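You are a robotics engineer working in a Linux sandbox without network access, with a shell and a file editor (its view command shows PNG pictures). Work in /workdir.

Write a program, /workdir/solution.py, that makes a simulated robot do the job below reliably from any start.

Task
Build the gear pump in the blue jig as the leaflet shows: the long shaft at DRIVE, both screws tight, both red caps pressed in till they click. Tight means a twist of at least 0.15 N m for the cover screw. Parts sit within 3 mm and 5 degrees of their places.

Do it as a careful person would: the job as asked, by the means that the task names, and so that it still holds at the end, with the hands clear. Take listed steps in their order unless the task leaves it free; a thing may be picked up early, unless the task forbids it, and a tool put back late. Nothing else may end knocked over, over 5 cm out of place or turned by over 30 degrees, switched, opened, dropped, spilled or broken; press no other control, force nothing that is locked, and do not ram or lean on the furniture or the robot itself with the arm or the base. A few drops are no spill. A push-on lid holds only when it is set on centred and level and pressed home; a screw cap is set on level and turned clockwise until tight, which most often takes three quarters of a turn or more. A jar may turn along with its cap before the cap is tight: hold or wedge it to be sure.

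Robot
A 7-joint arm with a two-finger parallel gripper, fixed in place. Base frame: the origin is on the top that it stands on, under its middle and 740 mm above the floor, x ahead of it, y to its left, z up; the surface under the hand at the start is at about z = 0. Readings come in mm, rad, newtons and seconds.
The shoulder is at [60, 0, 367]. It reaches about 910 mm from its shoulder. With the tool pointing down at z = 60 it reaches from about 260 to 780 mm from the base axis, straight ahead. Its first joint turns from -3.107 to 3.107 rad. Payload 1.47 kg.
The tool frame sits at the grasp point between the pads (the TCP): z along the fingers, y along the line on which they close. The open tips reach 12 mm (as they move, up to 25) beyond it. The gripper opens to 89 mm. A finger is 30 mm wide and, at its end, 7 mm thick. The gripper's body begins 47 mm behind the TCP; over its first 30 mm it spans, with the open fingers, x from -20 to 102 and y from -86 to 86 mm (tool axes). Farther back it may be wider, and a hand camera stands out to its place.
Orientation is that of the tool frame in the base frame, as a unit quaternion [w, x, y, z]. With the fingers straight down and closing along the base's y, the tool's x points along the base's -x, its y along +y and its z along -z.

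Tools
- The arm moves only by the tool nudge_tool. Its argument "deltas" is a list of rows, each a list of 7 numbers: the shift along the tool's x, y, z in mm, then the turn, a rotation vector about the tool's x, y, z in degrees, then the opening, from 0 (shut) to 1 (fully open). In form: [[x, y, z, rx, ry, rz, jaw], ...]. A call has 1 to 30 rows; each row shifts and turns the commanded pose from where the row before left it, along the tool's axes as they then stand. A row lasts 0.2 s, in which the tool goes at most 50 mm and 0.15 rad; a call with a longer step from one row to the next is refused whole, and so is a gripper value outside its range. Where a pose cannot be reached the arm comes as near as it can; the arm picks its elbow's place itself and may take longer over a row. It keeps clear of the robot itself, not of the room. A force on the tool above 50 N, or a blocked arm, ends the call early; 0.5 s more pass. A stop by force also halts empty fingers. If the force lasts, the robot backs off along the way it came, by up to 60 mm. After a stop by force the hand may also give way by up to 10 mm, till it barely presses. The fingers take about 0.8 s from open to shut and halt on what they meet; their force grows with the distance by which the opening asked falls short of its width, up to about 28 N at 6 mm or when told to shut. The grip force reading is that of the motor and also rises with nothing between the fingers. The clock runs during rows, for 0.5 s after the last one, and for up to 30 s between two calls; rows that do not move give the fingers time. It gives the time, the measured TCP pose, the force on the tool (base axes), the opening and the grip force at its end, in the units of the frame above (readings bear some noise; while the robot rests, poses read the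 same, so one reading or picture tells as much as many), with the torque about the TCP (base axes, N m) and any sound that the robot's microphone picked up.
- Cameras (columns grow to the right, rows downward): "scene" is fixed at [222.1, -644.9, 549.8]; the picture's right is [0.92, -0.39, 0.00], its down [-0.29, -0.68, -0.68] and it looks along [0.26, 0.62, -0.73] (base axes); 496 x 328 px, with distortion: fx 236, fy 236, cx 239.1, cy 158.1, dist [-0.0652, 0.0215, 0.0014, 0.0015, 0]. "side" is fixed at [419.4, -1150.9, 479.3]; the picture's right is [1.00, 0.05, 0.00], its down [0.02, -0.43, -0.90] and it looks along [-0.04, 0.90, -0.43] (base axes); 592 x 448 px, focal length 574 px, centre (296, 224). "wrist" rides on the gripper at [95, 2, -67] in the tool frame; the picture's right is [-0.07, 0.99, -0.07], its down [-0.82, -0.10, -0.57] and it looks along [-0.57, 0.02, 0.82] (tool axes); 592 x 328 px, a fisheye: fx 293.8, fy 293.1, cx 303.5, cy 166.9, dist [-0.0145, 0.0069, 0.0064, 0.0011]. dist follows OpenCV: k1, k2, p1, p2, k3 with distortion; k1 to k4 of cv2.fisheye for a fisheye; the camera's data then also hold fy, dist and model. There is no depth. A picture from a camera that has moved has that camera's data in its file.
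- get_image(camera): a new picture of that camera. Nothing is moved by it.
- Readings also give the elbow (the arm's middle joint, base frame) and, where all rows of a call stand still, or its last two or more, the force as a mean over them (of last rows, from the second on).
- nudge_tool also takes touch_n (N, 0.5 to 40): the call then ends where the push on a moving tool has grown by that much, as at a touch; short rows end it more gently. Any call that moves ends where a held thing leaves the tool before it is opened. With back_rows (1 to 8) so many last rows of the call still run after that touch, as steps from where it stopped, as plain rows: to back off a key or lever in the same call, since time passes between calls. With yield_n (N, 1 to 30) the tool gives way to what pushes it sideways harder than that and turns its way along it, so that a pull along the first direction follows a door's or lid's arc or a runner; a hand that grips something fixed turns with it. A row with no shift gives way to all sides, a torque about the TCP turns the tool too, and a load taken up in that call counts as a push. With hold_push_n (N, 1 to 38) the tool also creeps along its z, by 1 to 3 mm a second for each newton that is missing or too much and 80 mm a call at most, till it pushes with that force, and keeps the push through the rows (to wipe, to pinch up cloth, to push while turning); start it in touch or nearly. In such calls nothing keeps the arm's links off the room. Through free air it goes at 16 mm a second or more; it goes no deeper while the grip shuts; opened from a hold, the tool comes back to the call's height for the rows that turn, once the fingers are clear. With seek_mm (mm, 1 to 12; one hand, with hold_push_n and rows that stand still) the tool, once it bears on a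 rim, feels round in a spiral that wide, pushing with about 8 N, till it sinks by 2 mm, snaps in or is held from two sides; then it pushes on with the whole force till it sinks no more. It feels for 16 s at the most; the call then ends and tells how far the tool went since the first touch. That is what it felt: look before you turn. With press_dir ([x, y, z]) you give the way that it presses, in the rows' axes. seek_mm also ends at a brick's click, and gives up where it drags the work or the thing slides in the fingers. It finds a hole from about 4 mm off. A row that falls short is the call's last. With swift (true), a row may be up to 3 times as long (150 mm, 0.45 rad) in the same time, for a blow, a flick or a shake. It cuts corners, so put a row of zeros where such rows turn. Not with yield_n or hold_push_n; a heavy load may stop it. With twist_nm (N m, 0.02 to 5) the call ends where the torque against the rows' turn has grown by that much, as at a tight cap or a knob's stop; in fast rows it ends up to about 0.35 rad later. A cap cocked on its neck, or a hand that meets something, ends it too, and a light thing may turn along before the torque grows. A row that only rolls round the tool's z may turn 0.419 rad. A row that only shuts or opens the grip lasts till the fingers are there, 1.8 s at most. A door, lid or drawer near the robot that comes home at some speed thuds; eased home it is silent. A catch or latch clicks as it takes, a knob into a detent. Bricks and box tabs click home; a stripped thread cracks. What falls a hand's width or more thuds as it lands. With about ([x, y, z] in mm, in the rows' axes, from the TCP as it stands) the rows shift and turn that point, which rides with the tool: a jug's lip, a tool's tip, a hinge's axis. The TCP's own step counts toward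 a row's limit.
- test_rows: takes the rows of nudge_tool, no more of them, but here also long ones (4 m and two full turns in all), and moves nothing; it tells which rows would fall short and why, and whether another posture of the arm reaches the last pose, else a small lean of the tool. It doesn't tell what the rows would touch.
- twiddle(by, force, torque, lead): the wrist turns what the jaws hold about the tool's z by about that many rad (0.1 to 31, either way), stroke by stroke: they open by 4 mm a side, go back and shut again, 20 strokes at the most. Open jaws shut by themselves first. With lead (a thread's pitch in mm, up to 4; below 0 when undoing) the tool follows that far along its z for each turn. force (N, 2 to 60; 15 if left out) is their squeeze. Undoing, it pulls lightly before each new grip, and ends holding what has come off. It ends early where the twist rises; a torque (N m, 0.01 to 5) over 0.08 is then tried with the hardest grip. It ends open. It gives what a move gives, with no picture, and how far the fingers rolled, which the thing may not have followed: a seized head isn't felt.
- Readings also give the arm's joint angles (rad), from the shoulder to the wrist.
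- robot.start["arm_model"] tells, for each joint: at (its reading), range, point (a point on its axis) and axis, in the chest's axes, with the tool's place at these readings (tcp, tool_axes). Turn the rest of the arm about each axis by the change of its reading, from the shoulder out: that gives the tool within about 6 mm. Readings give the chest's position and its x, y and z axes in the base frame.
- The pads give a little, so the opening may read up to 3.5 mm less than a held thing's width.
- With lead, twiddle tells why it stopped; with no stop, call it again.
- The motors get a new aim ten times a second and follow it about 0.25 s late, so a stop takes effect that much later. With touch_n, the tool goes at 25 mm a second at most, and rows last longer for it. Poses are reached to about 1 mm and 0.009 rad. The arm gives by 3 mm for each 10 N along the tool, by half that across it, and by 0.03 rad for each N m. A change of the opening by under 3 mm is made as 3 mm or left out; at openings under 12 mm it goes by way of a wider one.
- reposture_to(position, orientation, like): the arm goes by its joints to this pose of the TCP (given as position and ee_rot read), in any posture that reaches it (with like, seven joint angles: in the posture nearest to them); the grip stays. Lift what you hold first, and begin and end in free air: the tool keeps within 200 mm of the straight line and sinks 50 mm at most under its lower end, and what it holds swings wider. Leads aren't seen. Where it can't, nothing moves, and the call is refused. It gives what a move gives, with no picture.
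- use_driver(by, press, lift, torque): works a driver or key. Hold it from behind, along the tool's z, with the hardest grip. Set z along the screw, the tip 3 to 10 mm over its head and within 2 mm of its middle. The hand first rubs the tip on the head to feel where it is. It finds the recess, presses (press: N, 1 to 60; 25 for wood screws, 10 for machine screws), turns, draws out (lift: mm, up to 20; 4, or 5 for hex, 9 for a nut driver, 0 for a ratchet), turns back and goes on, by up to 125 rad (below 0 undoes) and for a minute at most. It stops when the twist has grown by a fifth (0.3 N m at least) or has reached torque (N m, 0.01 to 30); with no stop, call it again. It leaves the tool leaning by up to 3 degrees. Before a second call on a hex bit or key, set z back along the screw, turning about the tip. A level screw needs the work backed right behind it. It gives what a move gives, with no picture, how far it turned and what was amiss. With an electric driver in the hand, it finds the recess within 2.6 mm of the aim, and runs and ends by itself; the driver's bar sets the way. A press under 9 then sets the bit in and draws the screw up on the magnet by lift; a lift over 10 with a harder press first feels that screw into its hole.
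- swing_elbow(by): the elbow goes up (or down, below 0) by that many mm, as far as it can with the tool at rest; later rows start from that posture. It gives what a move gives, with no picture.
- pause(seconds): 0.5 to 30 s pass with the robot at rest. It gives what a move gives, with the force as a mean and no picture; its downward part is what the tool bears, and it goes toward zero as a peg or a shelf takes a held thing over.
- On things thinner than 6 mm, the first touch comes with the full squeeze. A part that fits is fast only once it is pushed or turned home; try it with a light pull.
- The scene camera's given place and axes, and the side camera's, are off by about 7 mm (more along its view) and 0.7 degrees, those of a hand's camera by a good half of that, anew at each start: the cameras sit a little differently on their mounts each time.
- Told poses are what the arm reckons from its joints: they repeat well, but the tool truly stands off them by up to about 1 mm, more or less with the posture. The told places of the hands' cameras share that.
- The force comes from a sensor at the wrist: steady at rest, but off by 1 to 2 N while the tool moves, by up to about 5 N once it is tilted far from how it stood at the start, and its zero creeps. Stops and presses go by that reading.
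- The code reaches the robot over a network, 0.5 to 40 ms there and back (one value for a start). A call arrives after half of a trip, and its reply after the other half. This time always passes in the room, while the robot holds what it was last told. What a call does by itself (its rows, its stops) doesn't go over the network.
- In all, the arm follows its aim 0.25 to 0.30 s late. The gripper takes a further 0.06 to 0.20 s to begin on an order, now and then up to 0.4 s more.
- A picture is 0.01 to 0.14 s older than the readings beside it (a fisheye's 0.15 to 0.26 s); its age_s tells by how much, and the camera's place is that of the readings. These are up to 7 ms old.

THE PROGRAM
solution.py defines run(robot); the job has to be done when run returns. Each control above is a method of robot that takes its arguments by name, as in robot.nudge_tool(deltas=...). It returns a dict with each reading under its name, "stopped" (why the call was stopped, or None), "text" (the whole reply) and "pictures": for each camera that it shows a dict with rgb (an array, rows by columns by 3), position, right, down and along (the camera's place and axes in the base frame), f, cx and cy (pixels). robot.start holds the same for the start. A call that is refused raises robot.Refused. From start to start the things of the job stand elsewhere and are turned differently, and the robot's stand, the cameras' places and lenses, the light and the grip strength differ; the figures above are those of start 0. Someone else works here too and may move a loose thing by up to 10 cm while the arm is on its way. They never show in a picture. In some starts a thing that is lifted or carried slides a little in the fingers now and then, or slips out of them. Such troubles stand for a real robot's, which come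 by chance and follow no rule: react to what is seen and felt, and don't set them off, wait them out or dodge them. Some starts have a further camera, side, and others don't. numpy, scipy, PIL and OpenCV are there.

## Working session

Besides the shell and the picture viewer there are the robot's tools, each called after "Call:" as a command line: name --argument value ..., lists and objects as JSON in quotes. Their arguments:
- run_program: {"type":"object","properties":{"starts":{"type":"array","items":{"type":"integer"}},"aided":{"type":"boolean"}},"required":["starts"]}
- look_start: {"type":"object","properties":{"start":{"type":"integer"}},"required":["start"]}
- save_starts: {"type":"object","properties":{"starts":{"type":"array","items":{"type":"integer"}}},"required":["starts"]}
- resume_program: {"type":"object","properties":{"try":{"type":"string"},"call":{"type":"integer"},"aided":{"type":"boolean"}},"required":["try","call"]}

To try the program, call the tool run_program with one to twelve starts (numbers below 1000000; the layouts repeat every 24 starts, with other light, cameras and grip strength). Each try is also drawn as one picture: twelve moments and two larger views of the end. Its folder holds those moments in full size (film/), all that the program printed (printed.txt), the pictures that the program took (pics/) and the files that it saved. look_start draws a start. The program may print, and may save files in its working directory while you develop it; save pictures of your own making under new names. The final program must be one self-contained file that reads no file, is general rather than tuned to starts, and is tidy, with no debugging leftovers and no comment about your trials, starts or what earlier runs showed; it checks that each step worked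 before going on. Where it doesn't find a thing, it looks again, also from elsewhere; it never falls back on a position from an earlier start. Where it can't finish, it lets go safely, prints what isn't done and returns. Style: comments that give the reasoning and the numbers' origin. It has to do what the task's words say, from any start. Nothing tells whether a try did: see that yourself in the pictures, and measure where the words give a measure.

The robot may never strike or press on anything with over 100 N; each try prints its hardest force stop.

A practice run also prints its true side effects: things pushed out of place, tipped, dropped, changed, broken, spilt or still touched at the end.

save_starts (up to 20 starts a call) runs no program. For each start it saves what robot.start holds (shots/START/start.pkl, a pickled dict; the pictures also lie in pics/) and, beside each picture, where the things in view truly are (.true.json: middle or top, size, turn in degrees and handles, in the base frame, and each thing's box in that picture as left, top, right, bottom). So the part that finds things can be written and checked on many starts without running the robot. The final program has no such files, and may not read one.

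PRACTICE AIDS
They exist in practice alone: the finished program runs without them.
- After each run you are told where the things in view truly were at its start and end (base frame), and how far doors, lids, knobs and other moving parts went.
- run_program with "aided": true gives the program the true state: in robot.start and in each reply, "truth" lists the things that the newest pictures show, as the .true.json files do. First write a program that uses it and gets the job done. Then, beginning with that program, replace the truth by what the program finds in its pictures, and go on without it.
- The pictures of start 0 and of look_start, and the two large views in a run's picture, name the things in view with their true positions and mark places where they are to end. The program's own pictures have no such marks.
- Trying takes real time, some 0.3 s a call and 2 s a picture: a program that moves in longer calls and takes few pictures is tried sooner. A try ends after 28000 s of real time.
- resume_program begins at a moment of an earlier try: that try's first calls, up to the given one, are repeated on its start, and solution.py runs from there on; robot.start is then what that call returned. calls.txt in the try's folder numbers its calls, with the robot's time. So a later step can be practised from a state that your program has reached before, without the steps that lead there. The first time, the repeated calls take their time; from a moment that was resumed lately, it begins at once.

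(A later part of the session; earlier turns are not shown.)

```bash
cd /workdir && cat src/03_robot.py src/01_geometry.py
```

```text
# ---------------------------------------------------------------------------------------------
# The robot's shape and the room around it
# ---------------------------------------------------------------------------------------------

def tip_reach(opening):
    """How far the fingertips stand beyond the TCP: they swing on 55 mm links, from 12 to 25 mm."""
    return np.sqrt(55 ** 2 - (np.asarray(opening) / 2 - 9.5) ** 2) - 30


def both_sides(*blocks):
    points = np.vstack(blocks)
    return np.vstack([points, points * [1, -1, 1]])


def finger_points(opening):
    """The fingers in the tool frame: 30 wide, 7 thick at the end and 13 from 14 mm up."""
    inner, tip = opening / 2, tip_reach(opening)
    return both_sides(block((-15, 15), (inner, inner + 7), (tip - 7, tip), 4),
                      block((-15, 15), (inner, inner + 13), (tip - 35, tip - 14), 7))


# Gripper body, connector box, camera with its bracket, and wrist, as measured in side pictures.
HAND_BODY = np.vstack([block((-27, 27), (-50, 50), (-47, -75), 14),
                       block((-37, 37), (-52, 52), (-90, -150), 18),
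                       block((-55, -30), (-20, 20), (-85, -125), 13),
                       block((75, 110), (-18, 18), (-62, -105), 12),
                       block((40, 70), (-10, 10), (-95, -135), 15)]
                      + [circle(0, 0, z, 47, 14) for z in range(-165, -290, -20)])
WRIST_LENGTH = 247      # from the TCP back to the level of the sixth joint (arm_model)
WRIST_REACH = 712       # that point's reach from the shoulder, less 10 mm to keep the elbow bent


def body_points(opening):
    inner, tip = opening / 2, tip_reach(opening)
    return np.vstack([HAND_BODY,
                      both_sides(block((-18, 18), (inner + 2, inner + 18), (tip - 52, tip - 38), 12),
                                 block((-15, 15), (inner + 18, inner + 44), (-65, tip - 58), 14))])


class Chain:
    """Kinematics of the arm, from robot.start["arm_model"]. Works on stacks of postures."""

    def __init__(self, start, tool):
        model = start["arm_model"]
        chest = rigid(start["chest position"], np.array(start["chest axes"]).T)
        self.rest = np.array(model["at"])
        self.low, self.high = np.array(model["range"]).T
        self.points = place(chest, model["point"])
        self.axes = unit(np.array(model["axis"]) @ chest[:3, :3].T)
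        self.skews = [np.cross(np.eye(3), axis) for axis in self.axes]
        self.tool = tool
        self.shoulder = self.points[0]

    def forward(self, postures):
        """The tool's pose, and a point and the axis of each joint."""
        angles = np.atleast_2d(postures) - self.rest
        pose = np.tile(np.eye(4), (len(angles), 1, 1))
        points, axes = [], []
        for angle, centre, axis, skew in zip(angles.T, self.points, self.axes, self.skews):
            points.append(point(pose, *centre))
            axes.append(pose[:, :3, :3] @ axis)
            step = np.tile(np.eye(4), (len(angles), 1, 1))
            angle = angle[:, None, None]
            step[:, :3, :3] += np.sin(angle) * skew + (1 - np.cos(angle)) * (skew @ skew)
            step[:, :3, 3] = centre - step[:, :3, :3] @ centre
            pose = pose @ step
        return pose @ self.tool, np.stack(points, 1), np.stack(axes, 1)

    def follow(self, goals, postures, rounds=25):
        """Damped least squares from the given postures. Also tells which ones got there."""
        postures = np.array(np.atleast_2d(postures), float)
        scale = 300     # mm that count as much as one rad
        for left in range(rounds, 0, -1):
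            pose, points, axes = self.forward(postures)
            turn = goals[..., :3, :3] @ np.swapaxes(pose[:, :3, :3], 1, 2)
            error = np.c_[(goals[..., :3, 3] - pose[:, :3, 3]) / scale,
                          Rotation.from_matrix(turn).as_rotvec()][..., None]
            columns = np.concatenate([np.cross(axes, pose[:, None, :3, 3] - points) / scale, axes], 2)
            jacobian = np.swapaxes(columns, 1, 2)
            # The spare joint keeps the elbow up; the last rounds only close the error.
            drift = np.zeros(postures.shape + (1,))
            drift[:, 2, 0] = -0.3 * postures[:, 2] * (left > 10)
            gain = columns @ inverse(jacobian @ columns + 1e-3 * np.eye(6))
            step = (gain @ (error - jacobian @ drift) + drift)[..., 0]
            step *= np.minimum(1, 0.4 / (np.abs(step).max(1, keepdims=True) + 1e-9))
            postures = np.clip(postures + step, self.low + 0.08, self.high - 0.08)
        return postures, np.linalg.norm(error[..., 0], axis=1) * scale < 1

    def solve(self, goal):
        """Postures that reach the goal, the plainest first."""
        base = np.radians(bearing(point(goal, z=-WRIST_LENGTH) - self.shoulder))
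        seeds = [[base, 0.3, 0, 1.8, forearm, 1.2, roll] for forearm in (-1, 0, 1) for roll in (-2, 0, 2)]
        postures, there = self.follow(goal, seeds, 40)
        postures = postures[there & (np.abs(postures[:, 2]) < 0.6)]
        return postures[np.argsort(np.abs(postures[:, [2, 4, 6]]) @ [1, 0.3, 0.1])]

    def forearm_points(self, postures):
        """The underside of the wrist and the forearm, a tube of 58 mm radius."""
        joints = self.forward(postures)[1]
        share = np.linspace(0, 1, 7)[:, None]
        centres = np.concatenate([joints[:, 5:6] + share * (joints[:, 3:4] - joints[:, 5:6]),
                                  (joints[:, 5:6] + joints[:, 6:7]) / 2], 1)
        bowl = np.vstack([circle(0, 0, -10, 57, 8), circle(0, 0, -45, 37, 8), [[0, 0, -58]]])
        return (centres[:, :, None] + bowl).reshape(len(joints), -1, 3)


# The robot's own stand, as measured in pictures: a plate that overhangs its round foot from 70 mm
# up, a post on it and the arm's first link.
STAND_PLATE = rectangle(-140, 139, -131, 220, 102)
STAND = [STAND_PLATE, circle(0, 0, 103, 120), circle(-105, 175, 900, 50), circle(60, 0, 420, 70)]


class HeightMap:
    """Everything on the bench stands on it, so one height for each square millimetre will do.

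    An obstacle is a set of points: their hull in plan, as high as the highest of them. A pose that
    clears the map can also be reached and left straight from above, unless a height is given below
    which things may go in under the stand's plate.
    """
    CORNER = np.array([-500, -1100])
    SIZE = (2200, 1700)

    def __init__(self, table, obstacles, under=-np.inf):
        self.table, self.under = table, under
        self.obstacles = sorted(obstacles, key=lambda points: points[:, 2].max())
        self.layers = {}

    def layer(self, margin):
        """The map with every obstacle grown sideways by the margin."""
        if margin not in self.layers:
            heights = np.full(self.SIZE, self.table, np.float32)
            rim = circle(0, 0, 0, max(margin - 0.5, 0), 12)[:, :2]      # drawing adds half a cell
            for points in self.obstacles:
                grown = (points[:, None, :2] + rim - self.CORNER).reshape(-1, 2)
                hull = cv2.convexHull(np.round(grown * 16).astype(np.int32))
                cv2.fillConvexPoly(heights, hull, float(points[:, 2].max()), shift=4)
            self.layers[margin] = heights
        return self.layers[margin]

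    def above(self, points, margin):
        cells = np.round(points[..., :2] - self.CORNER).astype(np.int32)
        rows, columns = cells[..., 1].clip(0, self.SIZE[0] - 1), cells[..., 0].clip(0, self.SIZE[1] - 1)
        heights = self.layer(margin)[rows, columns]
        sheltered = (heights == STAND_PLATE[0, 2]) & (points[..., 2] < self.under)
        return points[..., 2] - np.where(sheltered, self.table, heights)

    def headroom(self, points, margin):
        return self.above(points, margin).min(-1)

    def hides(self, points, eye):
        """Which points cannot be seen from the eye."""
        rays = points[..., None, :] + np.arange(3, 130, 4)[:, None] * unit(eye - points)[..., None, :]
        return self.headroom(rays, 0) < 0


# ---------------------------------------------------------------------------------------------
# Moving the arm
# ---------------------------------------------------------------------------------------------

class Arm:
    """The robot's controls, in terms of poses."""
    MARGIN = 12         # kept all round on the way from place to place

    def __init__(self, robot):
        self.robot = robot
        self.sounds = ""
        self.take(robot.start)
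        self.chain = Chain(robot.start, self.pose)
        self.opening = self.width       # the opening last asked for
        self.load = np.zeros((0, 3))    # points of the held part, in the tool frame

    def take(self, reply):
        w, x, y, z = reply["ee_rot"]
        self.pose = rigid(reply["position"], Rotation.from_quat([x, y, z, w]).as_matrix())
        self.posture = np.array(reply["joint angles"])
        self.force = np.array(reply["contact_force"])
        self.torque = np.array(reply["wrist_torque"])
        self.width = reply["width"]
        self.stopped = reply.get("stopped") or ""
        self.sounds += " ".join(line for line in reply.get("text", "").splitlines() if line.startswith("heard"))

    @property
    def height(self):
        return self.pose[2, 3]

    def heard_click(self):
        return "snap" in self.sounds or "click" in self.sounds

    def row(self, motion=(0, 0, 0, 0, 0, 0), opening=None):
        opening = self.opening if opening is None else opening
        jaw = min(1.0, (opening + 0.5) / 89.3) if opening > 0 else 0.0   # from the width readings
        return [float(value) for value in motion] + [float(jaw)]

    def run(self, rows, **options):
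        """Runs the rows, 30 to a call. Returns why they were stopped, or ""."""
        for first in range(0, len(rows), 30):
            self.take(self.robot.nudge_tool(deltas=rows[first:first + 30], **options))
            self.check_load()
            if self.stopped:
                break
        return self.stopped

    def check_load(self):
        if len(self.load) and ("left the tool" in self.stopped or self.width < 3):
            self.load = self.load[:0]
            raise Setback("the part slipped out of the fingers")

    def rows_through(self, poses):
        return [self.row(untwist(inverse(a) @ b)) for a, b in zip(poses, poses[1:])]

    def line(self, start, goal, step):
        """Rows for a straight move; 8 degrees a row is just under the 0.15 rad allowed."""
        motion = untwist(inverse(start) @ goal)
        count = int(max(1, np.ceil(np.linalg.norm(motion[:3]) / step), np.ceil(np.linalg.norm(motion[3:]) / 8)))
        return self.rows_through([twist(motion * k / count) for k in range(count + 1)])

    def move(self, *goals, step=40, **options):
        """Straight lines through the goals. A still row at each lets the lagging arm catch up."""
        rows = []
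        for start, goal in zip((self.pose,) + goals, goals):
            rows += self.line(start, goal, step) + [self.row()]
        return self.run(rows, **options)

    def settle(self, goal):
        """Takes out what a move fell short by. Steps under 0.4 mm are lost in the joints."""
        for _ in range(2):
            error = untwist(inverse(self.pose) @ goal)
            if np.linalg.norm(point(goal)[:2] - point(self.pose)[:2]) > 0.4 or np.abs(error[3:]).max() > 0.5:
                self.move(goal)

    def feel(self, goal, step=2.5, force=3):
        """Creeps toward the goal and tells whether something was touched on the way.

        3 N is above the 1 to 2 N by which the reading is off in motion.
        """
        return bool(self.move(goal, step=step, touch_n=force))

    def give(self, force):
        """How the tool shifts and turns (base axes) under a force.

        The stated 3 mm for 10 N along the tool and half that across, plus the joints' own give;
        their stiffness (N m per rad) is fitted to pose readings under load.
        """
        pose, points, axes = (values[0] for values in self.chain.forward(self.posture))
        levers = np.cross(axes, point(pose) - points)
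        angles = levers @ force / 1000 / [1700, 1450, 700, 580, 1300, 1900, 800]
        along = self.pose[:3, 2]
        return np.array([angles @ levers + 0.15 * (force + along * (along @ force)), np.degrees(angles @ axes)])

    def press(self, force, floor, until=lambda: False):
        """Pushes straight down, harder step by step, till the tool is at the floor or sinks no more.

        Left to itself the arm would give sideways and cock the part, so that is made up for.
        Returns the tool's lowest height.
        """
        start, sunk = self.pose, 1
        for _ in range(16):
            if self.height < floor or until() or (self.force[2] > force - 2.5 and sunk < 0.3):
                break
            drift = [(point(start) - point(self.pose)) * [1, 1, 0], untwist(start @ inverse(self.pose))[3:]]
            before = self.height
            self.ease(0.7 * np.array(drift) - self.give([0, 0, min(self.force[2] + 8, force)] - self.force))
            sunk = before - self.height
            if self.stopped:
                break
        lowest = self.height
        if self.force[2] > 5:
            self.ease(self.give(self.force))
        return lowest

    def ease(self, motion):
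        half = self.row((motion @ self.pose[:3, :3]).ravel() / 2)
        self.run([half, half, self.row()])

    def jaws(self, opening):
        self.opening = opening
        if opening > 0:
            self.load = self.load[:0]
        self.run([self.row()])

    def headroom(self, room, poses, opening):
        """The least height of the hand and its load over what lies within the margin."""
        points = np.vstack([finger_points(opening), body_points(opening), self.load])
        return room.headroom(place(poses, points), self.MARGIN)

    def within_reach(self, poses):
        return np.linalg.norm(point(poses, z=-WRIST_LENGTH) - self.chain.shoulder, axis=-1) < WRIST_REACH

    def posture_for(self, room, goal, lift=0):
        """A posture that reaches the goal clear of the room and can rise from there, or None."""
        if not self.within_reach(goal):
            return None
        for posture in self.chain.solve(goal)[:3]:
            if room.headroom(self.chain.forearm_points(posture), 0)[0] > 5:
                if not lift or self.chain.follow(raised(goal, lift), posture, 12)[1][0]:
                    return posture
        return None

    def route(self, room, goal, posture, opening):
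        """The lowest way that clears the room: straight up, across by the joints, straight down."""
        ends = np.stack([self.pose, goal])
        lowest = ends[:, 2, 3] + np.maximum(0, self.MARGIN - self.headroom(room, ends, opening))
        for level in np.arange(lowest.min(), 480, 15):
            tops = raised(ends, np.maximum(lowest, level) - ends[:, 2, 3])
            (first, last), there = self.chain.follow(tops, [self.posture, posture], 12)
            postures = first + np.linspace(0, 1, 41)[:, None] * (last - first)
            path = self.chain.forward(postures)[0]
            if (there[1] and self.headroom(room, path, opening).min() > self.MARGIN - 2
                    and room.headroom(self.chain.forearm_points(postures), 0).min() > 5):
                return tops, last, path
        raise NoWay("no clear way was found for the arm")

    def travel(self, room, goal, opening=None):
        """Goes to the goal from above; on the way the jaws take the opening, if one is given."""
        posture = self.posture_for(room, goal)
        if posture is None:
            raise NoWay("the arm cannot reach the pose")
        (top, over), last, path = self.route(room, goal, posture, max(self.width, opening or 0))
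        rise = [top] if top[2, 3] > self.height + 1 else []
        if np.abs(last - self.posture).max() < 0.6:
            # Over so short a way the straight line is as good as the joints' own.
            if rise:
                self.move(top)
            self.opening = self.opening if opening is None else opening
            self.move(over, goal)
        else:
            if rise:
                self.move(top)
            x, y, z, w = Rotation.from_matrix(over[:3, :3]).as_quat().tolist()
            try:
                self.take(self.robot.reposture_to(position=point(over).tolist(),
                                                  orientation=[w, x, y, z], like=last.tolist()))
                self.check_load()
            except self.robot.Refused:
                stations = [self.pose, *path[4:-1:4], over]
                self.run([row for a, b in zip(stations, stations[1:]) for row in self.line(a, b, 45)])
            if not self.stopped:
                self.opening = self.opening if opening is None else opening
                self.move(goal)
        if np.abs(untwist(inverse(self.pose) @ goal)).max() > 4:
            raise Setback(f"the arm did not get to its pose ({self.stopped})")


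"""Builds the gear pump in the blue jig, in the order of the leaflet.

The wrist camera finds the jig and is calibrated on it, then finds the parts by their colour and
outline. Each part is looked at again just before it is taken. Grips and paths are chosen against
a height map of the bench. Each step is checked by touch, by sound or by the wrist's torque.

Lengths are in mm, forces in N, angles in degrees (joint angles in rad). A pose is a 4 x 4 matrix
in the base frame; the helpers also take stacks of poses.
"""
import copy
import functools
import itertools
from collections import namedtuple

import cv2
import numpy as np
from scipy.optimize import least_squares
from scipy.spatial.transform import Rotation


class Setback(Exception):
    """One attempt went wrong; the step can be tried again after a new look."""


class NoWay(Setback):
    """The arm cannot get to a pose; it has not moved."""


class CannotFinish(Exception):
    """The job has to be left unfinished."""


# ---------------------------------------------------------------------------------------------
# Geometry
# ---------------------------------------------------------------------------------------------

def shift(x, y, z):
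    offset = np.stack(np.broadcast_arrays(x, y, z), -1)
    pose = np.tile(np.eye(4), offset.shape[:-1] + (1, 1))
    pose[..., :3, 3] = offset
    return pose


def spin(axis, degrees):
    angle = np.radians(np.asarray(degrees, float))
    i, j = {"x": (1, 2), "y": (2, 0), "z": (0, 1)}[axis]
    pose = np.tile(np.eye(4), angle.shape + (1, 1))
    pose[..., i, i] = pose[..., j, j] = np.cos(angle)
    pose[..., j, i], pose[..., i, j] = np.sin(angle), -np.sin(angle)
    return pose


def rigid(position, rotation):
    pose = shift(*position)
    pose[:3, :3] = rotation
    return pose


def twist(values):
    """The pose for a shift and a rotation vector (degrees), given as six numbers."""
    return rigid(values[:3], Rotation.from_rotvec(np.radians(values[3:6])).as_matrix())


def untwist(pose):
    return np.r_[pose[:3, 3], np.degrees(Rotation.from_matrix(pose[:3, :3]).as_rotvec())]


inverse = np.linalg.inv


def place(pose, points):
    return np.asarray(points, float) @ np.swapaxes(pose[..., :3, :3], -1, -2) + pose[..., None, :3, 3]


def point(pose, x=0.0, y=0.0, z=0.0):
    return (pose @ np.array([x, y, z, 1.0]))[..., :3]


def raised(pose, height):
    return shift(0, 0, height) @ pose


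def facing(heading, lean=0.0):
    """Tool axes. The camera looks toward the heading; a lean above 0 swings the fingers that way."""
    return spin("z", heading) @ spin("y", 180 - np.asarray(lean, float))


def bearing(vector):
    return np.degrees(np.arctan2(vector[..., 1], vector[..., 0]))


def heading_of(pose):
    """The heading of a tool pose, or the yaw of a part: both keep their y axis level."""
    return bearing(pose[..., :3, 1]) - 90


def tilt_of(pose):
    return np.degrees(np.arccos(np.clip(pose[..., 2, 2], -1, 1)))


def wrap(degrees, period=360):
    return (degrees + period / 2) % period - period / 2


def unit(vectors):
    return vectors / (np.linalg.norm(vectors, axis=-1, keepdims=True) + 1e-9)


def combinations(*axes):
    """All combinations of the given values, as one flat array for each axis."""
    return [grid.ravel() for grid in np.meshgrid(*[np.asarray(a, float) for a in axes], indexing="ij")]


def block(xs, ys, zs, spacing):
    axes = [np.linspace(a, b, int(np.ceil(abs(b - a) / spacing)) + 1) for a, b in (xs, ys, zs)]
    return np.stack(combinations(*axes), -1)


def circle(x, y, z, radius, count=24):
    angle = np.arange(count) * 2 * np.pi / count
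    return np.c_[x + radius * np.cos(angle), y + radius * np.sin(angle), np.full(count, float(z))]


def rectangle(x0, x1, y0, y1, z=0.0):
    return np.array([[x0, y0, z], [x1, y0, z], [x1, y1, z], [x0, y1, z]], float)


def loop(points):
    """An edge is a list of short pieces, each a row of its middle and its span. This one is closed."""
    return np.c_[points, (np.roll(points, -1, 0) - np.roll(points, 1, 0)) / 2]


def stretch(start, end, spacing=2.5):
    """A straight edge."""
    start, end = np.asarray(start, float), np.asarray(end, float)
    count = max(2, int(np.linalg.norm(end - start) / spacing))
    points = start + (np.arange(count)[:, None] + 0.5) / count * (end - start)
    return np.c_[points, np.tile((end - start) / count, (count, 1))]


def sides(corners, inset, spacing):
    """The edges of a polygon, without its corners."""
    pairs = zip(corners, np.roll(corners, -1, 0))
    return np.vstack([stretch(a + inset * unit(b - a), b - inset * unit(b - a), spacing) for a, b in pairs])
```

```bash
cd /workdir && cat src/06_bench.py src/07_looking.py
```

```text
# ---------------------------------------------------------------------------------------------
# What is known about the bench
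# ---------------------------------------------------------------------------------------------

# The racks are bolted down beside the jig. In its frame: their tops, and for each kind of part
# its holes as (x, y, bottom, top).
RACKS = [rectangle(130, 320, -35, -5, 12), rectangle(135, 265, -132, -88, 8), rectangle(125, 220, 56, 84, 6)]
KEY_HOLDER = rectangle(282, 338, 55, 95, 40)
KEY_HANDLE = rectangle(272, 348, 64, 86, 111)
GEAR_HOLES = [(170, -110, -4, 8), (230, -110, -4, 8)]
RACK_HOLES = {DOWEL: [(159, -20, -6, 12), (203, -20, -6, 12)], SCREW: [(247, -20, -6, 12), (291, -20, -6, 12)],
              CAP: [(150, 70, -2, 6), (195, 70, -2, 6)], DRIVE_GEAR: GEAR_HOLES, IDLER_GEAR: GEAR_HOLES,
              KEY: [(310, 75, -6, 40)]}

# The plainest come first: what has been recognised is blanked for the rest. The two gears can be
# taken for each other, so they are decided together.
SEARCH_ORDER = [(KEY,), (COVER,), (HOUSING,), (END_PLATE,), (CAP,), (BUSH,), (SCREW,), (DRIVE_GEAR, IDLER_GEAR),
                (DOWEL,)]


def grown(corners, margin):
    return corners + margin * sum(unit(corners - np.roll(corners, way, 0)) for way in (-1, 1))


class RackModel:
    """Values: how far the racks' frame is off the jig's in x, y, z and yaw."""
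    RIMS = np.vstack([sides(corners, 6, 6) for corners in RACKS])

    def __init__(self, jig):
        self.jig = jig

    def poses(self, values, view):
        return self.jig @ shift(*values[:3]) @ spin("z", values[3]), view.pose

    def edges(self, pose, view):
        return far_sides(self.RIMS, point(inverse(pose), *view.eye))


class Part:
    def __init__(self, kind):
        self.kind = kind
        self.seen = None        # its last Sighting, while it lies loose
        self.seat = None        # its pose in the pump's frame, once it is in the pump
        self.where = None       # where its middle was last seen, put down or lost
        self.tries = 0
        self.doubted = False


class Bench:
    def __init__(self, jig, leaflet):
        self.jig = self.racks = self.pump = jig
        self.leaflet = leaflet
        kinds = [END_PLATE, HOUSING, COVER, DRIVE_GEAR, IDLER_GEAR] + 2 * [BUSH, DOWEL, SCREW, CAP] + [KEY]
        self.parts = [Part(kind) for kind in kinds]
        self.key = self.parts[-1]

    @property
    def top(self):
        """A frame on the bench top, under the jig."""
        return raised(self.jig, -JIG_THICKNESS)

    def frame_of(self, kind):
        """The frame in which such a part's seat is given."""
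        return self.racks if kind is KEY else self.pump

    def fixtures(self):
        return ([place(self.jig, corners) for corners in [JIG_OUTLINE] + JIG_STOPS]
                + [place(self.racks, corners) for corners in RACKS + [KEY_HOLDER]])

    def ledges(self):
        """Level tops onto which a part may fall, each as a frame and its half sizes."""
        tops = [(self.jig, JIG_OUTLINE)] + [(self.racks, corners) for corners in RACKS + [KEY_HOLDER]]
        slab = self.top_slab()
        if slab:
            tops.append((self.pump @ slab.seat, Slab.OUTLINE + [0, 0, slab.kind.length]))
        return [(frame @ shift(*corners.mean(0)), *(np.ptp(corners, axis=0)[:2] / 2 + 30)) for frame, corners in tops]

    def holes(self, kind):
        """Where such a part may stand in a hole, each as its spot and the height of the hole's mouth."""
        holes = [(self.racks, hole) for hole in RACK_HOLES.get(kind, [])]
        if kind is CAP and self.top_slab() and self.top_slab().kind is COVER:
            taken = [part.seat[1, 3] for part in self.parts if part.kind is CAP and part.seat is not None]
            holes += [(self.pump, (x, y, 45.3, 52)) for x, y in PORTS if not np.isclose(y, taken).any()]
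        return [(frame @ shift(x, y, bottom), frame[2, 3] + top) for frame, (x, y, bottom, top) in holes]

    def part_obstacles(self, parts):
        return [points for part in parts if part.seen or part.seat is not None
                for points in part.kind.obstacles(part.seen.pose if part.seen else self.pump @ part.seat)]

    def room(self, without=None):
        # The leaflet is a flight of steps up its slope; its prop reaches 195 mm back.
        leaflet = [place(self.leaflet, rectangle(-214, 214, y, 195, min(268, (y + 9) * np.tan(np.radians(62)))))
                   for y in range(-3, 140, 6)]
        parts = self.part_obstacles([part for part in self.parts if part is not without])
        if not (without and without.kind is KEY):       # the key is tall, so its place is shunned even unseen
            parts.append(place(self.racks, KEY_HANDLE))
        return HeightMap(self.top[2, 3], STAND + self.fixtures() + leaflet + parts)

    def prepare(self, view):
        """Blanks the leaflet, whose drawings look like parts, and learns the colours."""
        view.blank(place(self.leaflet, LEAFLET * 1.03 - [0, 4, 0]))
        points = place(self.top, block((-330, 480), (-215, 260), (0.5, 0.5), 10))
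        view.learn_materials(points[self.room().above(points, 8) > 0])
        return view

    def top_slab(self):
        return max((part for part in self.parts if part.seat is not None and isinstance(part.kind, Slab)),
                   key=lambda part: part.seat[2, 3], default=None)

    def find_pump(self, views):
        """The pump can shift by a millimetre in the jig. Tells whether its top was made out."""
        slab = self.top_slab()
        seen = Sighting(views, slab.kind, self.pump @ slab.seat, reaches=(6, 3, 1.5))
        pump = seen.fitted @ inverse(slab.seat)
        found = seen.quality > 0.4 and np.abs(untwist(inverse(self.jig) @ pump)).max() < 4
        if found:
            self.pump = raised(pump, self.jig[2, 3] - pump[2, 3])
        return found

    def recognise(self, views, parts, frame, half_x, half_y):
        """Looks for these loose parts in a patch of the bench. Those that are not there count as lost."""
        for part in parts:
            part.seen = None
        views, rest = ([view.copy() for view in views] for _ in range(2))
        for view, corners in itertools.product(rest, self.fixtures()):
            for drop in np.arange(0, corners[0, 2] - frame[2, 3] - 0.5, 3):
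                view.blank(grown(corners, 1.5) - [0, 0, drop])
        plan = Plan(rest, frame, half_x, half_y)
        for kinds in SEARCH_ORDER:
            wanted = [part for part in parts if part.kind in kinds]
            if not wanted:
                continue
            for view, points in itertools.product(rest, self.part_obstacles(self.parts)):
                if points[:, 2].max() > frame[2, 3] + 1:
                    view.cover(np.maximum(points, [-np.inf, -np.inf, frame[2, 3]]), 2)
            for view, points in itertools.product(views, self.part_obstacles([self.key])):
                view.cover(points, 2)       # it may hide what stands in the racks
            options = {kind: self.sightings(kind, views, plan) for kind in {part.kind for part in wanted}}
            choices = [choice for choice in itertools.product(*[options[part.kind] + [None] for part in wanted])
                       if not any(a and b and a.overlaps(b) for a, b in itertools.combinations(choice, 2))]
            best = max(choices, key=lambda choice: sum(seen.evidence for seen in choice if seen))
            for part, seen in zip(wanted, best):
                part.seen, part.where = seen, seen.middle if seen else part.where

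    def sightings(self, kind, views, plan):
        """Whatever looks like this kind of part, on the bench top or in its rack."""
        x, y = np.meshgrid(plan.xs, plan.ys)
        free = self.room().above(place(plan.frame, np.stack([x, y, 0 * x + 1], -1)), 2) > 0
        guesses = [(False, spot, tilt, -np.inf) for tilt in kind.rests for spot in plan.search(kind, tilt, free, 3)]
        for spot, mouth in self.holes(kind):
            if (np.abs(point(inverse(plan.frame) @ spot)[:2]) < [plan.xs[-1], plan.ys[-1]]).all():
                guesses += [(True, spot @ spin("z", yaw), 0, mouth) for yaw in kind.yaws(0)[::2]]
        tinted = {racked: [view.tinted(kind.material) for view in (views if racked else plan.views)]
                  for racked in (False, True)}
        found = []
        for racked, spot, tilt, floor in guesses:
            near = nearest_views(tinted[racked], point(spot @ kind.resting(tilt), z=kind.length / 2))
            if near:
                # The key leans in its holder, by up to 5 mm at the handle.
                found.append(Sighting(near, kind, spot, tilt, floor, (12, 7) * (kind is KEY) + (4, 2.5, 1.5)))
                found[-1].evidence += racked        # a chance match is far less likely in one given hole
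        return [seen for seen in found if seen.evidence > 1.3
                and not any(part.seen and part.seen.overlaps(seen) for part in self.parts)]


# ---------------------------------------------------------------------------------------------
# Looking around
# ---------------------------------------------------------------------------------------------

class Eye:
    """Takes the wrist camera to where it can see, and keeps the bench up to date."""
    AREA = (70, 420, 290)       # searched for parts, in the jig's frame: middle x, half x, half y

    def __init__(self, arm):
        self.arm = arm
        self.mount = np.eye(4)
        self.bench = None
        self.shut_view = View(arm.robot.start["pictures"]["wrist"])     # the last one with shut jaws
        self.camera = inverse(arm.pose) @ self.shut_view.told

    def picture(self):
        self.arm.run([self.arm.row()])      # a picture is up to 0.26 s old, so the arm must have been still
        picture = self.arm.robot.get_image(camera="wrist")["pictures"]["wrist"]
        view = View(picture, self.mount, (self.arm.pose, self.arm.width))
        if self.arm.width < 1:
            self.shut_view = view.copy()
        return self.bench.prepare(view) if self.bench else view

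    def aims(self, target, distance, turn=0, lean=-15, roll=0, angle=22):
        """Tool poses that show the target, and how far each is from the one asked for.

        The turn counts from the heading toward the shoulder, which keeps the last joint mid-range.
        The target is seen at that angle from the tool's z; the fingertips come into view at 46.
        """
        turns, leans, rolls, extra = combinations(range(-180, 180, 30), range(-24, 37, 12), (-15, 0, 15),
                                                  (0, 25, 50, 80, 120, 170))
        ray = point(spin("y", -angle), z=1)
        poses = (shift(*target) @ facing(bearing(self.arm.chain.shoulder - target) + turn + turns)
                 @ spin("x", roll + rolls) @ spin("y", -lean - leans)
                 @ shift(*(-point(self.camera) - ray * (distance + extra)[:, None]).T))
        return poses, np.abs(turns) / 40 + np.abs(leans) / 9 + np.abs(rolls) / 9 + extra / 30

    def visit(self, room, poses, costs):
        """A picture from the cheapest of the poses that the arm can take, or None."""
        order = np.argsort(costs)
        order = order[np.isfinite(costs[order]) & self.arm.within_reach(poses[order])]
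        for k in order[:600]:
            if self.arm.headroom(room, poses[k], 0) > Arm.MARGIN and self.arm.posture_for(room, poses[k]) is not None:
                try:
                    self.arm.travel(room, poses[k], 0)
                    return self.picture()
                except NoWay:
                    continue
        return None

    def look(self, room, target, *aim):
        return self.visit(room, *self.aims(target, *aim))

    def find_jig(self):
        """The jig's rough pose, and a picture of it from high above."""
        unknown = HeightMap(268, STAND)     # so far, anything may be as tall as the leaflet
        patches = [patch for picture in self.arm.robot.start["pictures"].values() for patch in blue_patches(View(picture))]
        targets = [point(pose) for _, pose in sorted(patches, key=lambda patch: patch[0])[:3]]
        targets += [point(spin("z", angle), 450) for angle in (0, -45, 45, -90, 90)]
        for target in targets:
            view = self.look(unknown, target, 400, 0, -20)
            for misfit, pose in blue_patches(view) if view else []:
                marks = [mark_yellowness(view, pose @ spin("z", yaw)) for yaw in (0, 180)]
                if misfit < 0.45 and abs(marks[0] - marks[1]) > 0.4:
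                    return pose @ spin("z", 180 * np.argmax(marks)), view
        raise CannotFinish("the jig was not found")

    def set_up(self):
        """Finds the jig and the leaflet. Pictures of the jig from five sides also give the camera's mount."""
        jig, view = self.find_jig()
        views = [view]
        for x in (0, 200, -200):
            views += filter(None, [self.look(HeightMap(268, STAND), point(jig, x, 130), 420, 0, -25)])
            leaflet, score = find_leaflet(views, raised(jig, -JIG_THICKNESS))
            if score > 0.3:
                break
        else:
            raise CannotFinish("the leaflet was not found, so the arm cannot keep clear of it")
        # The jig's height is still open by a centimetre, and no part stands higher than 68 mm.
        room = HeightMap(80, Bench(raised(jig, 8), leaflet @ shift(0, -15, 8)).room().obstacles)
        aims = ((210, 100, -10, 0, 24), (230, 40, -32, 0, 16), (210, 0, -15, 12, 22), (210, -40, 8, 0, 26),
                (210, -110, -15, 0, 20))
        close = list(filter(None, [self.look(room, point(jig), *aim) for aim in aims]))
        values, share = fit_edges(close, JigModel(), np.r_[point(jig), heading_of(jig), np.zeros(6)],
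                                  [20, 20, 10, 5, 4, 4, 4, 0.5, 0.5, 0.5], (10, 7, 4, 3, 2, 1.5))
        if share < 0.6:
            raise Setback("the pictures of the jig do not agree")
        jig, self.mount = shift(*values[:3]) @ spin("z", values[3]), twist(values[4:])
        for view in views:
            view.pose = view.told @ self.mount
        self.bench = Bench(jig, find_leaflet(views + close, raised(jig, -JIG_THICKNESS))[0])

    def shown(self, room, cameras, cells):
        """Which cells of the bench each camera pose would show steeply, with room for a whole part."""
        local = place(inverse(cameras), cells)
        clear = cv2.erode(self.shut_view.clear, np.ones((45, 45)))
        rays = point(cameras)[:, None] - cells
        good = View.sample(clear, self.shut_view.project(local, np.eye(4)), cv2.INTER_NEAREST) > 0
        good &= (unit(rays)[..., 2] > 0.83) & (np.linalg.norm(rays, axis=-1) < 400)
        which, where = np.nonzero(good)
        good[which, where] = ~room.hides(cells[where], point(cameras)[which])
        return good

    def sweep(self, frame, half_x, half_y, turn):
        """Pictures of a patch of the bench, each from where it adds the most that has not been seen."""
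        room = self.bench.room()
        safe = HeightMap(room.table + 70, room.obstacles)       # parts may stand anywhere
        cells = place(frame, block((-half_x + 25, half_x - 25), (-half_y + 25, half_y - 25), (8, 8), 22))
        cells = cells[room.above(cells, 5) > 0]
        poses, costs = [], []
        for target in place(frame, block((-half_x + 70, half_x - 70), (-half_y + 70, half_y - 70), (0, 0), 70)):
            turns, leans = combinations(range(-180, 180, 45), (-28, -14, 0))
            hands = facing(bearing(self.arm.chain.shoulder - target) + turn + turns, leans)
            poses.append(shift(*target) @ hands @ shift(*-point(self.camera) - point(spin("y", -28), z=285)))
            costs.append(np.abs(turns) / 300)
        poses, costs = np.concatenate(poses), np.concatenate(costs)
        shown = self.shown(room, poses @ self.camera, cells)
        views, unseen = [], np.ones(len(cells), bool)
        for _ in range(16):
            gains = shown[:, unseen].sum(1)
            way = np.linalg.norm(point(poses) - point(self.arm.pose), axis=1) / 500
            view = self.visit(safe, poses, np.where(gains > 3, costs + way - np.log(gains + 1), np.inf))
            if view is None:
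                break
            views.append(view)
            unseen &= ~self.shown(room, (self.arm.pose @ self.camera)[None], cells)[0]
        return views

    def loose_parts(self):
        return [part for part in self.bench.parts if part.seat is None]

    def survey(self, turn=0):
        """Finds all the loose parts anew."""
        bench = self.bench
        frame = bench.top @ shift(self.AREA[0], 0, 0)
        views = self.sweep(frame, *self.AREA[1:], turn)
        model = RackModel(bench.jig)
        values, share = fit_edges(views, model, np.zeros(4), [2, 2, 0.02, 0.5], (5, 3, 1.5))
        if share < 0.4:
            raise Setback("the racks were not found beside the jig")
        bench.racks = model.poses(values, views[0])[0]
        bench.recognise(views, self.loose_parts(), frame, *self.AREA[1:])

    def lost_parts(self):
        return [part for part in self.loose_parts() if not part.seen]

    def search_near(self, centre):
        """Looks for lost parts round a point: on the bench top, and on whatever they may have fallen onto."""
        bench, half = self.bench, 170
        frame = shift(*centre[:2], bench.top[2, 3])
        views = self.sweep(frame, half, half, 0)
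        for patch in [(frame, half, half)] + bench.ledges() if views else []:
            bench.recognise(views, self.lost_parts(), *patch)
        for part in self.lost_parts():
            if part.where is not None and np.linalg.norm((part.where - centre)[:2]) < 60:
                part.where = None

    def find(self, kind):
        """A loose part of this kind, just seen from close by, as are its neighbours."""
        bench, turns = self.bench, [0, 70, -70]
        for _ in range(8):
            known = [part for part in self.loose_parts() if part.kind is kind and part.where is not None]
            if not known:
                if not turns:
                    break
                self.survey(turns.pop(0))
                continue
            # Of two alike, one that stands is the easier to take, unless it has already given trouble.
            target = min(known, key=lambda part: part.tries // 3 + 0.5 * bool(part.seen and part.seen.tilt > 20)
                         + np.linalg.norm(part.where - point(self.arm.pose)) / 3000)
            target.tries += 1
            centre = target.where
            near = [part for part in self.loose_parts()
                    if part.where is not None and np.linalg.norm((part.where - centre)[:2]) < 60]
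            views = self.close_views(centre + [0, 0, 5], bench.room(target))
            level = target.seen.spot[2, 3] if target.seen and target.seen.floor == -np.inf else bench.top[2, 3]
            bench.recognise(views, near, shift(*centre[:2], level), 100, 100)
            found = [part for part in near if part.kind is kind and part.seen and np.linalg.norm(part.where - centre) < 25]
            if any(not part.seen for part in near):
                self.search_near(centre)
            if found:
                return min(found, key=lambda part: np.linalg.norm(part.where - centre))
        raise CannotFinish(f"no {kind.name} was found")

    def inspect(self, part):
        """Looks down on the pump, notes how it now lies and tells whether the part shows in its seat."""
        bench, slab = self.bench, self.bench.top_slab()
        top = point(bench.pump @ slab.seat, z=slab.kind.length)
        turn = np.clip(wrap(heading_of(self.arm.pose) - bearing(self.arm.chain.shoulder - top)), -60, 60)
        view = self.look(bench.room(), top, 165, turn, -18)
        if not view:
            raise Setback("the camera cannot get over the pump")
        if not bench.find_pump([view]):
            if part is slab:
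                return False
            raise Setback("the pump cannot be made out")
        if part is slab or part.kind in (DOWEL, SCREW):     # those two are better felt than seen
            return True
        spots = bench.pump @ shift(*point(part.seat)) @ spin("z", part.kind.yaws(0))
        seen = max((Sighting([view.tinted(part.kind.material)], part.kind, spot, 0, top[2] - 2, (2, 1.5)) for spot in spots),
                   key=lambda seen: seen.quality)
        part.seat = shift(*point(part.seat)) @ spin("z", heading_of(inverse(bench.pump) @ seen.pose))
        return seen.quality > 0.25

    def close_views(self, target, room):
        """Two pictures from close by, some 35 degrees apart, so that heights show too."""
        views, turn = [], 0
        for roll in (-17, 17):
            poses, costs = self.aims(target, 175, turn, -15, roll)
            eyes = point(poses @ self.camera)
            costs += 5 * room.hides(target + circle(0, 0, 2, 9, 6), eyes[:, None]).mean(1)
            for view in views:
                apart = np.degrees(np.arccos(np.clip(unit(eyes - target) @ unit(view.eye - target), -1, 1)))
                costs += np.maximum(0, 28 - apart) / 4
            views += filter(None, [self.visit(self.bench.room(), poses, costs)])
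            turn = heading_of(self.arm.pose) - bearing(self.arm.chain.shoulder - target)
        if not views:
            raise Setback("the camera cannot get near enough")
        return views
```

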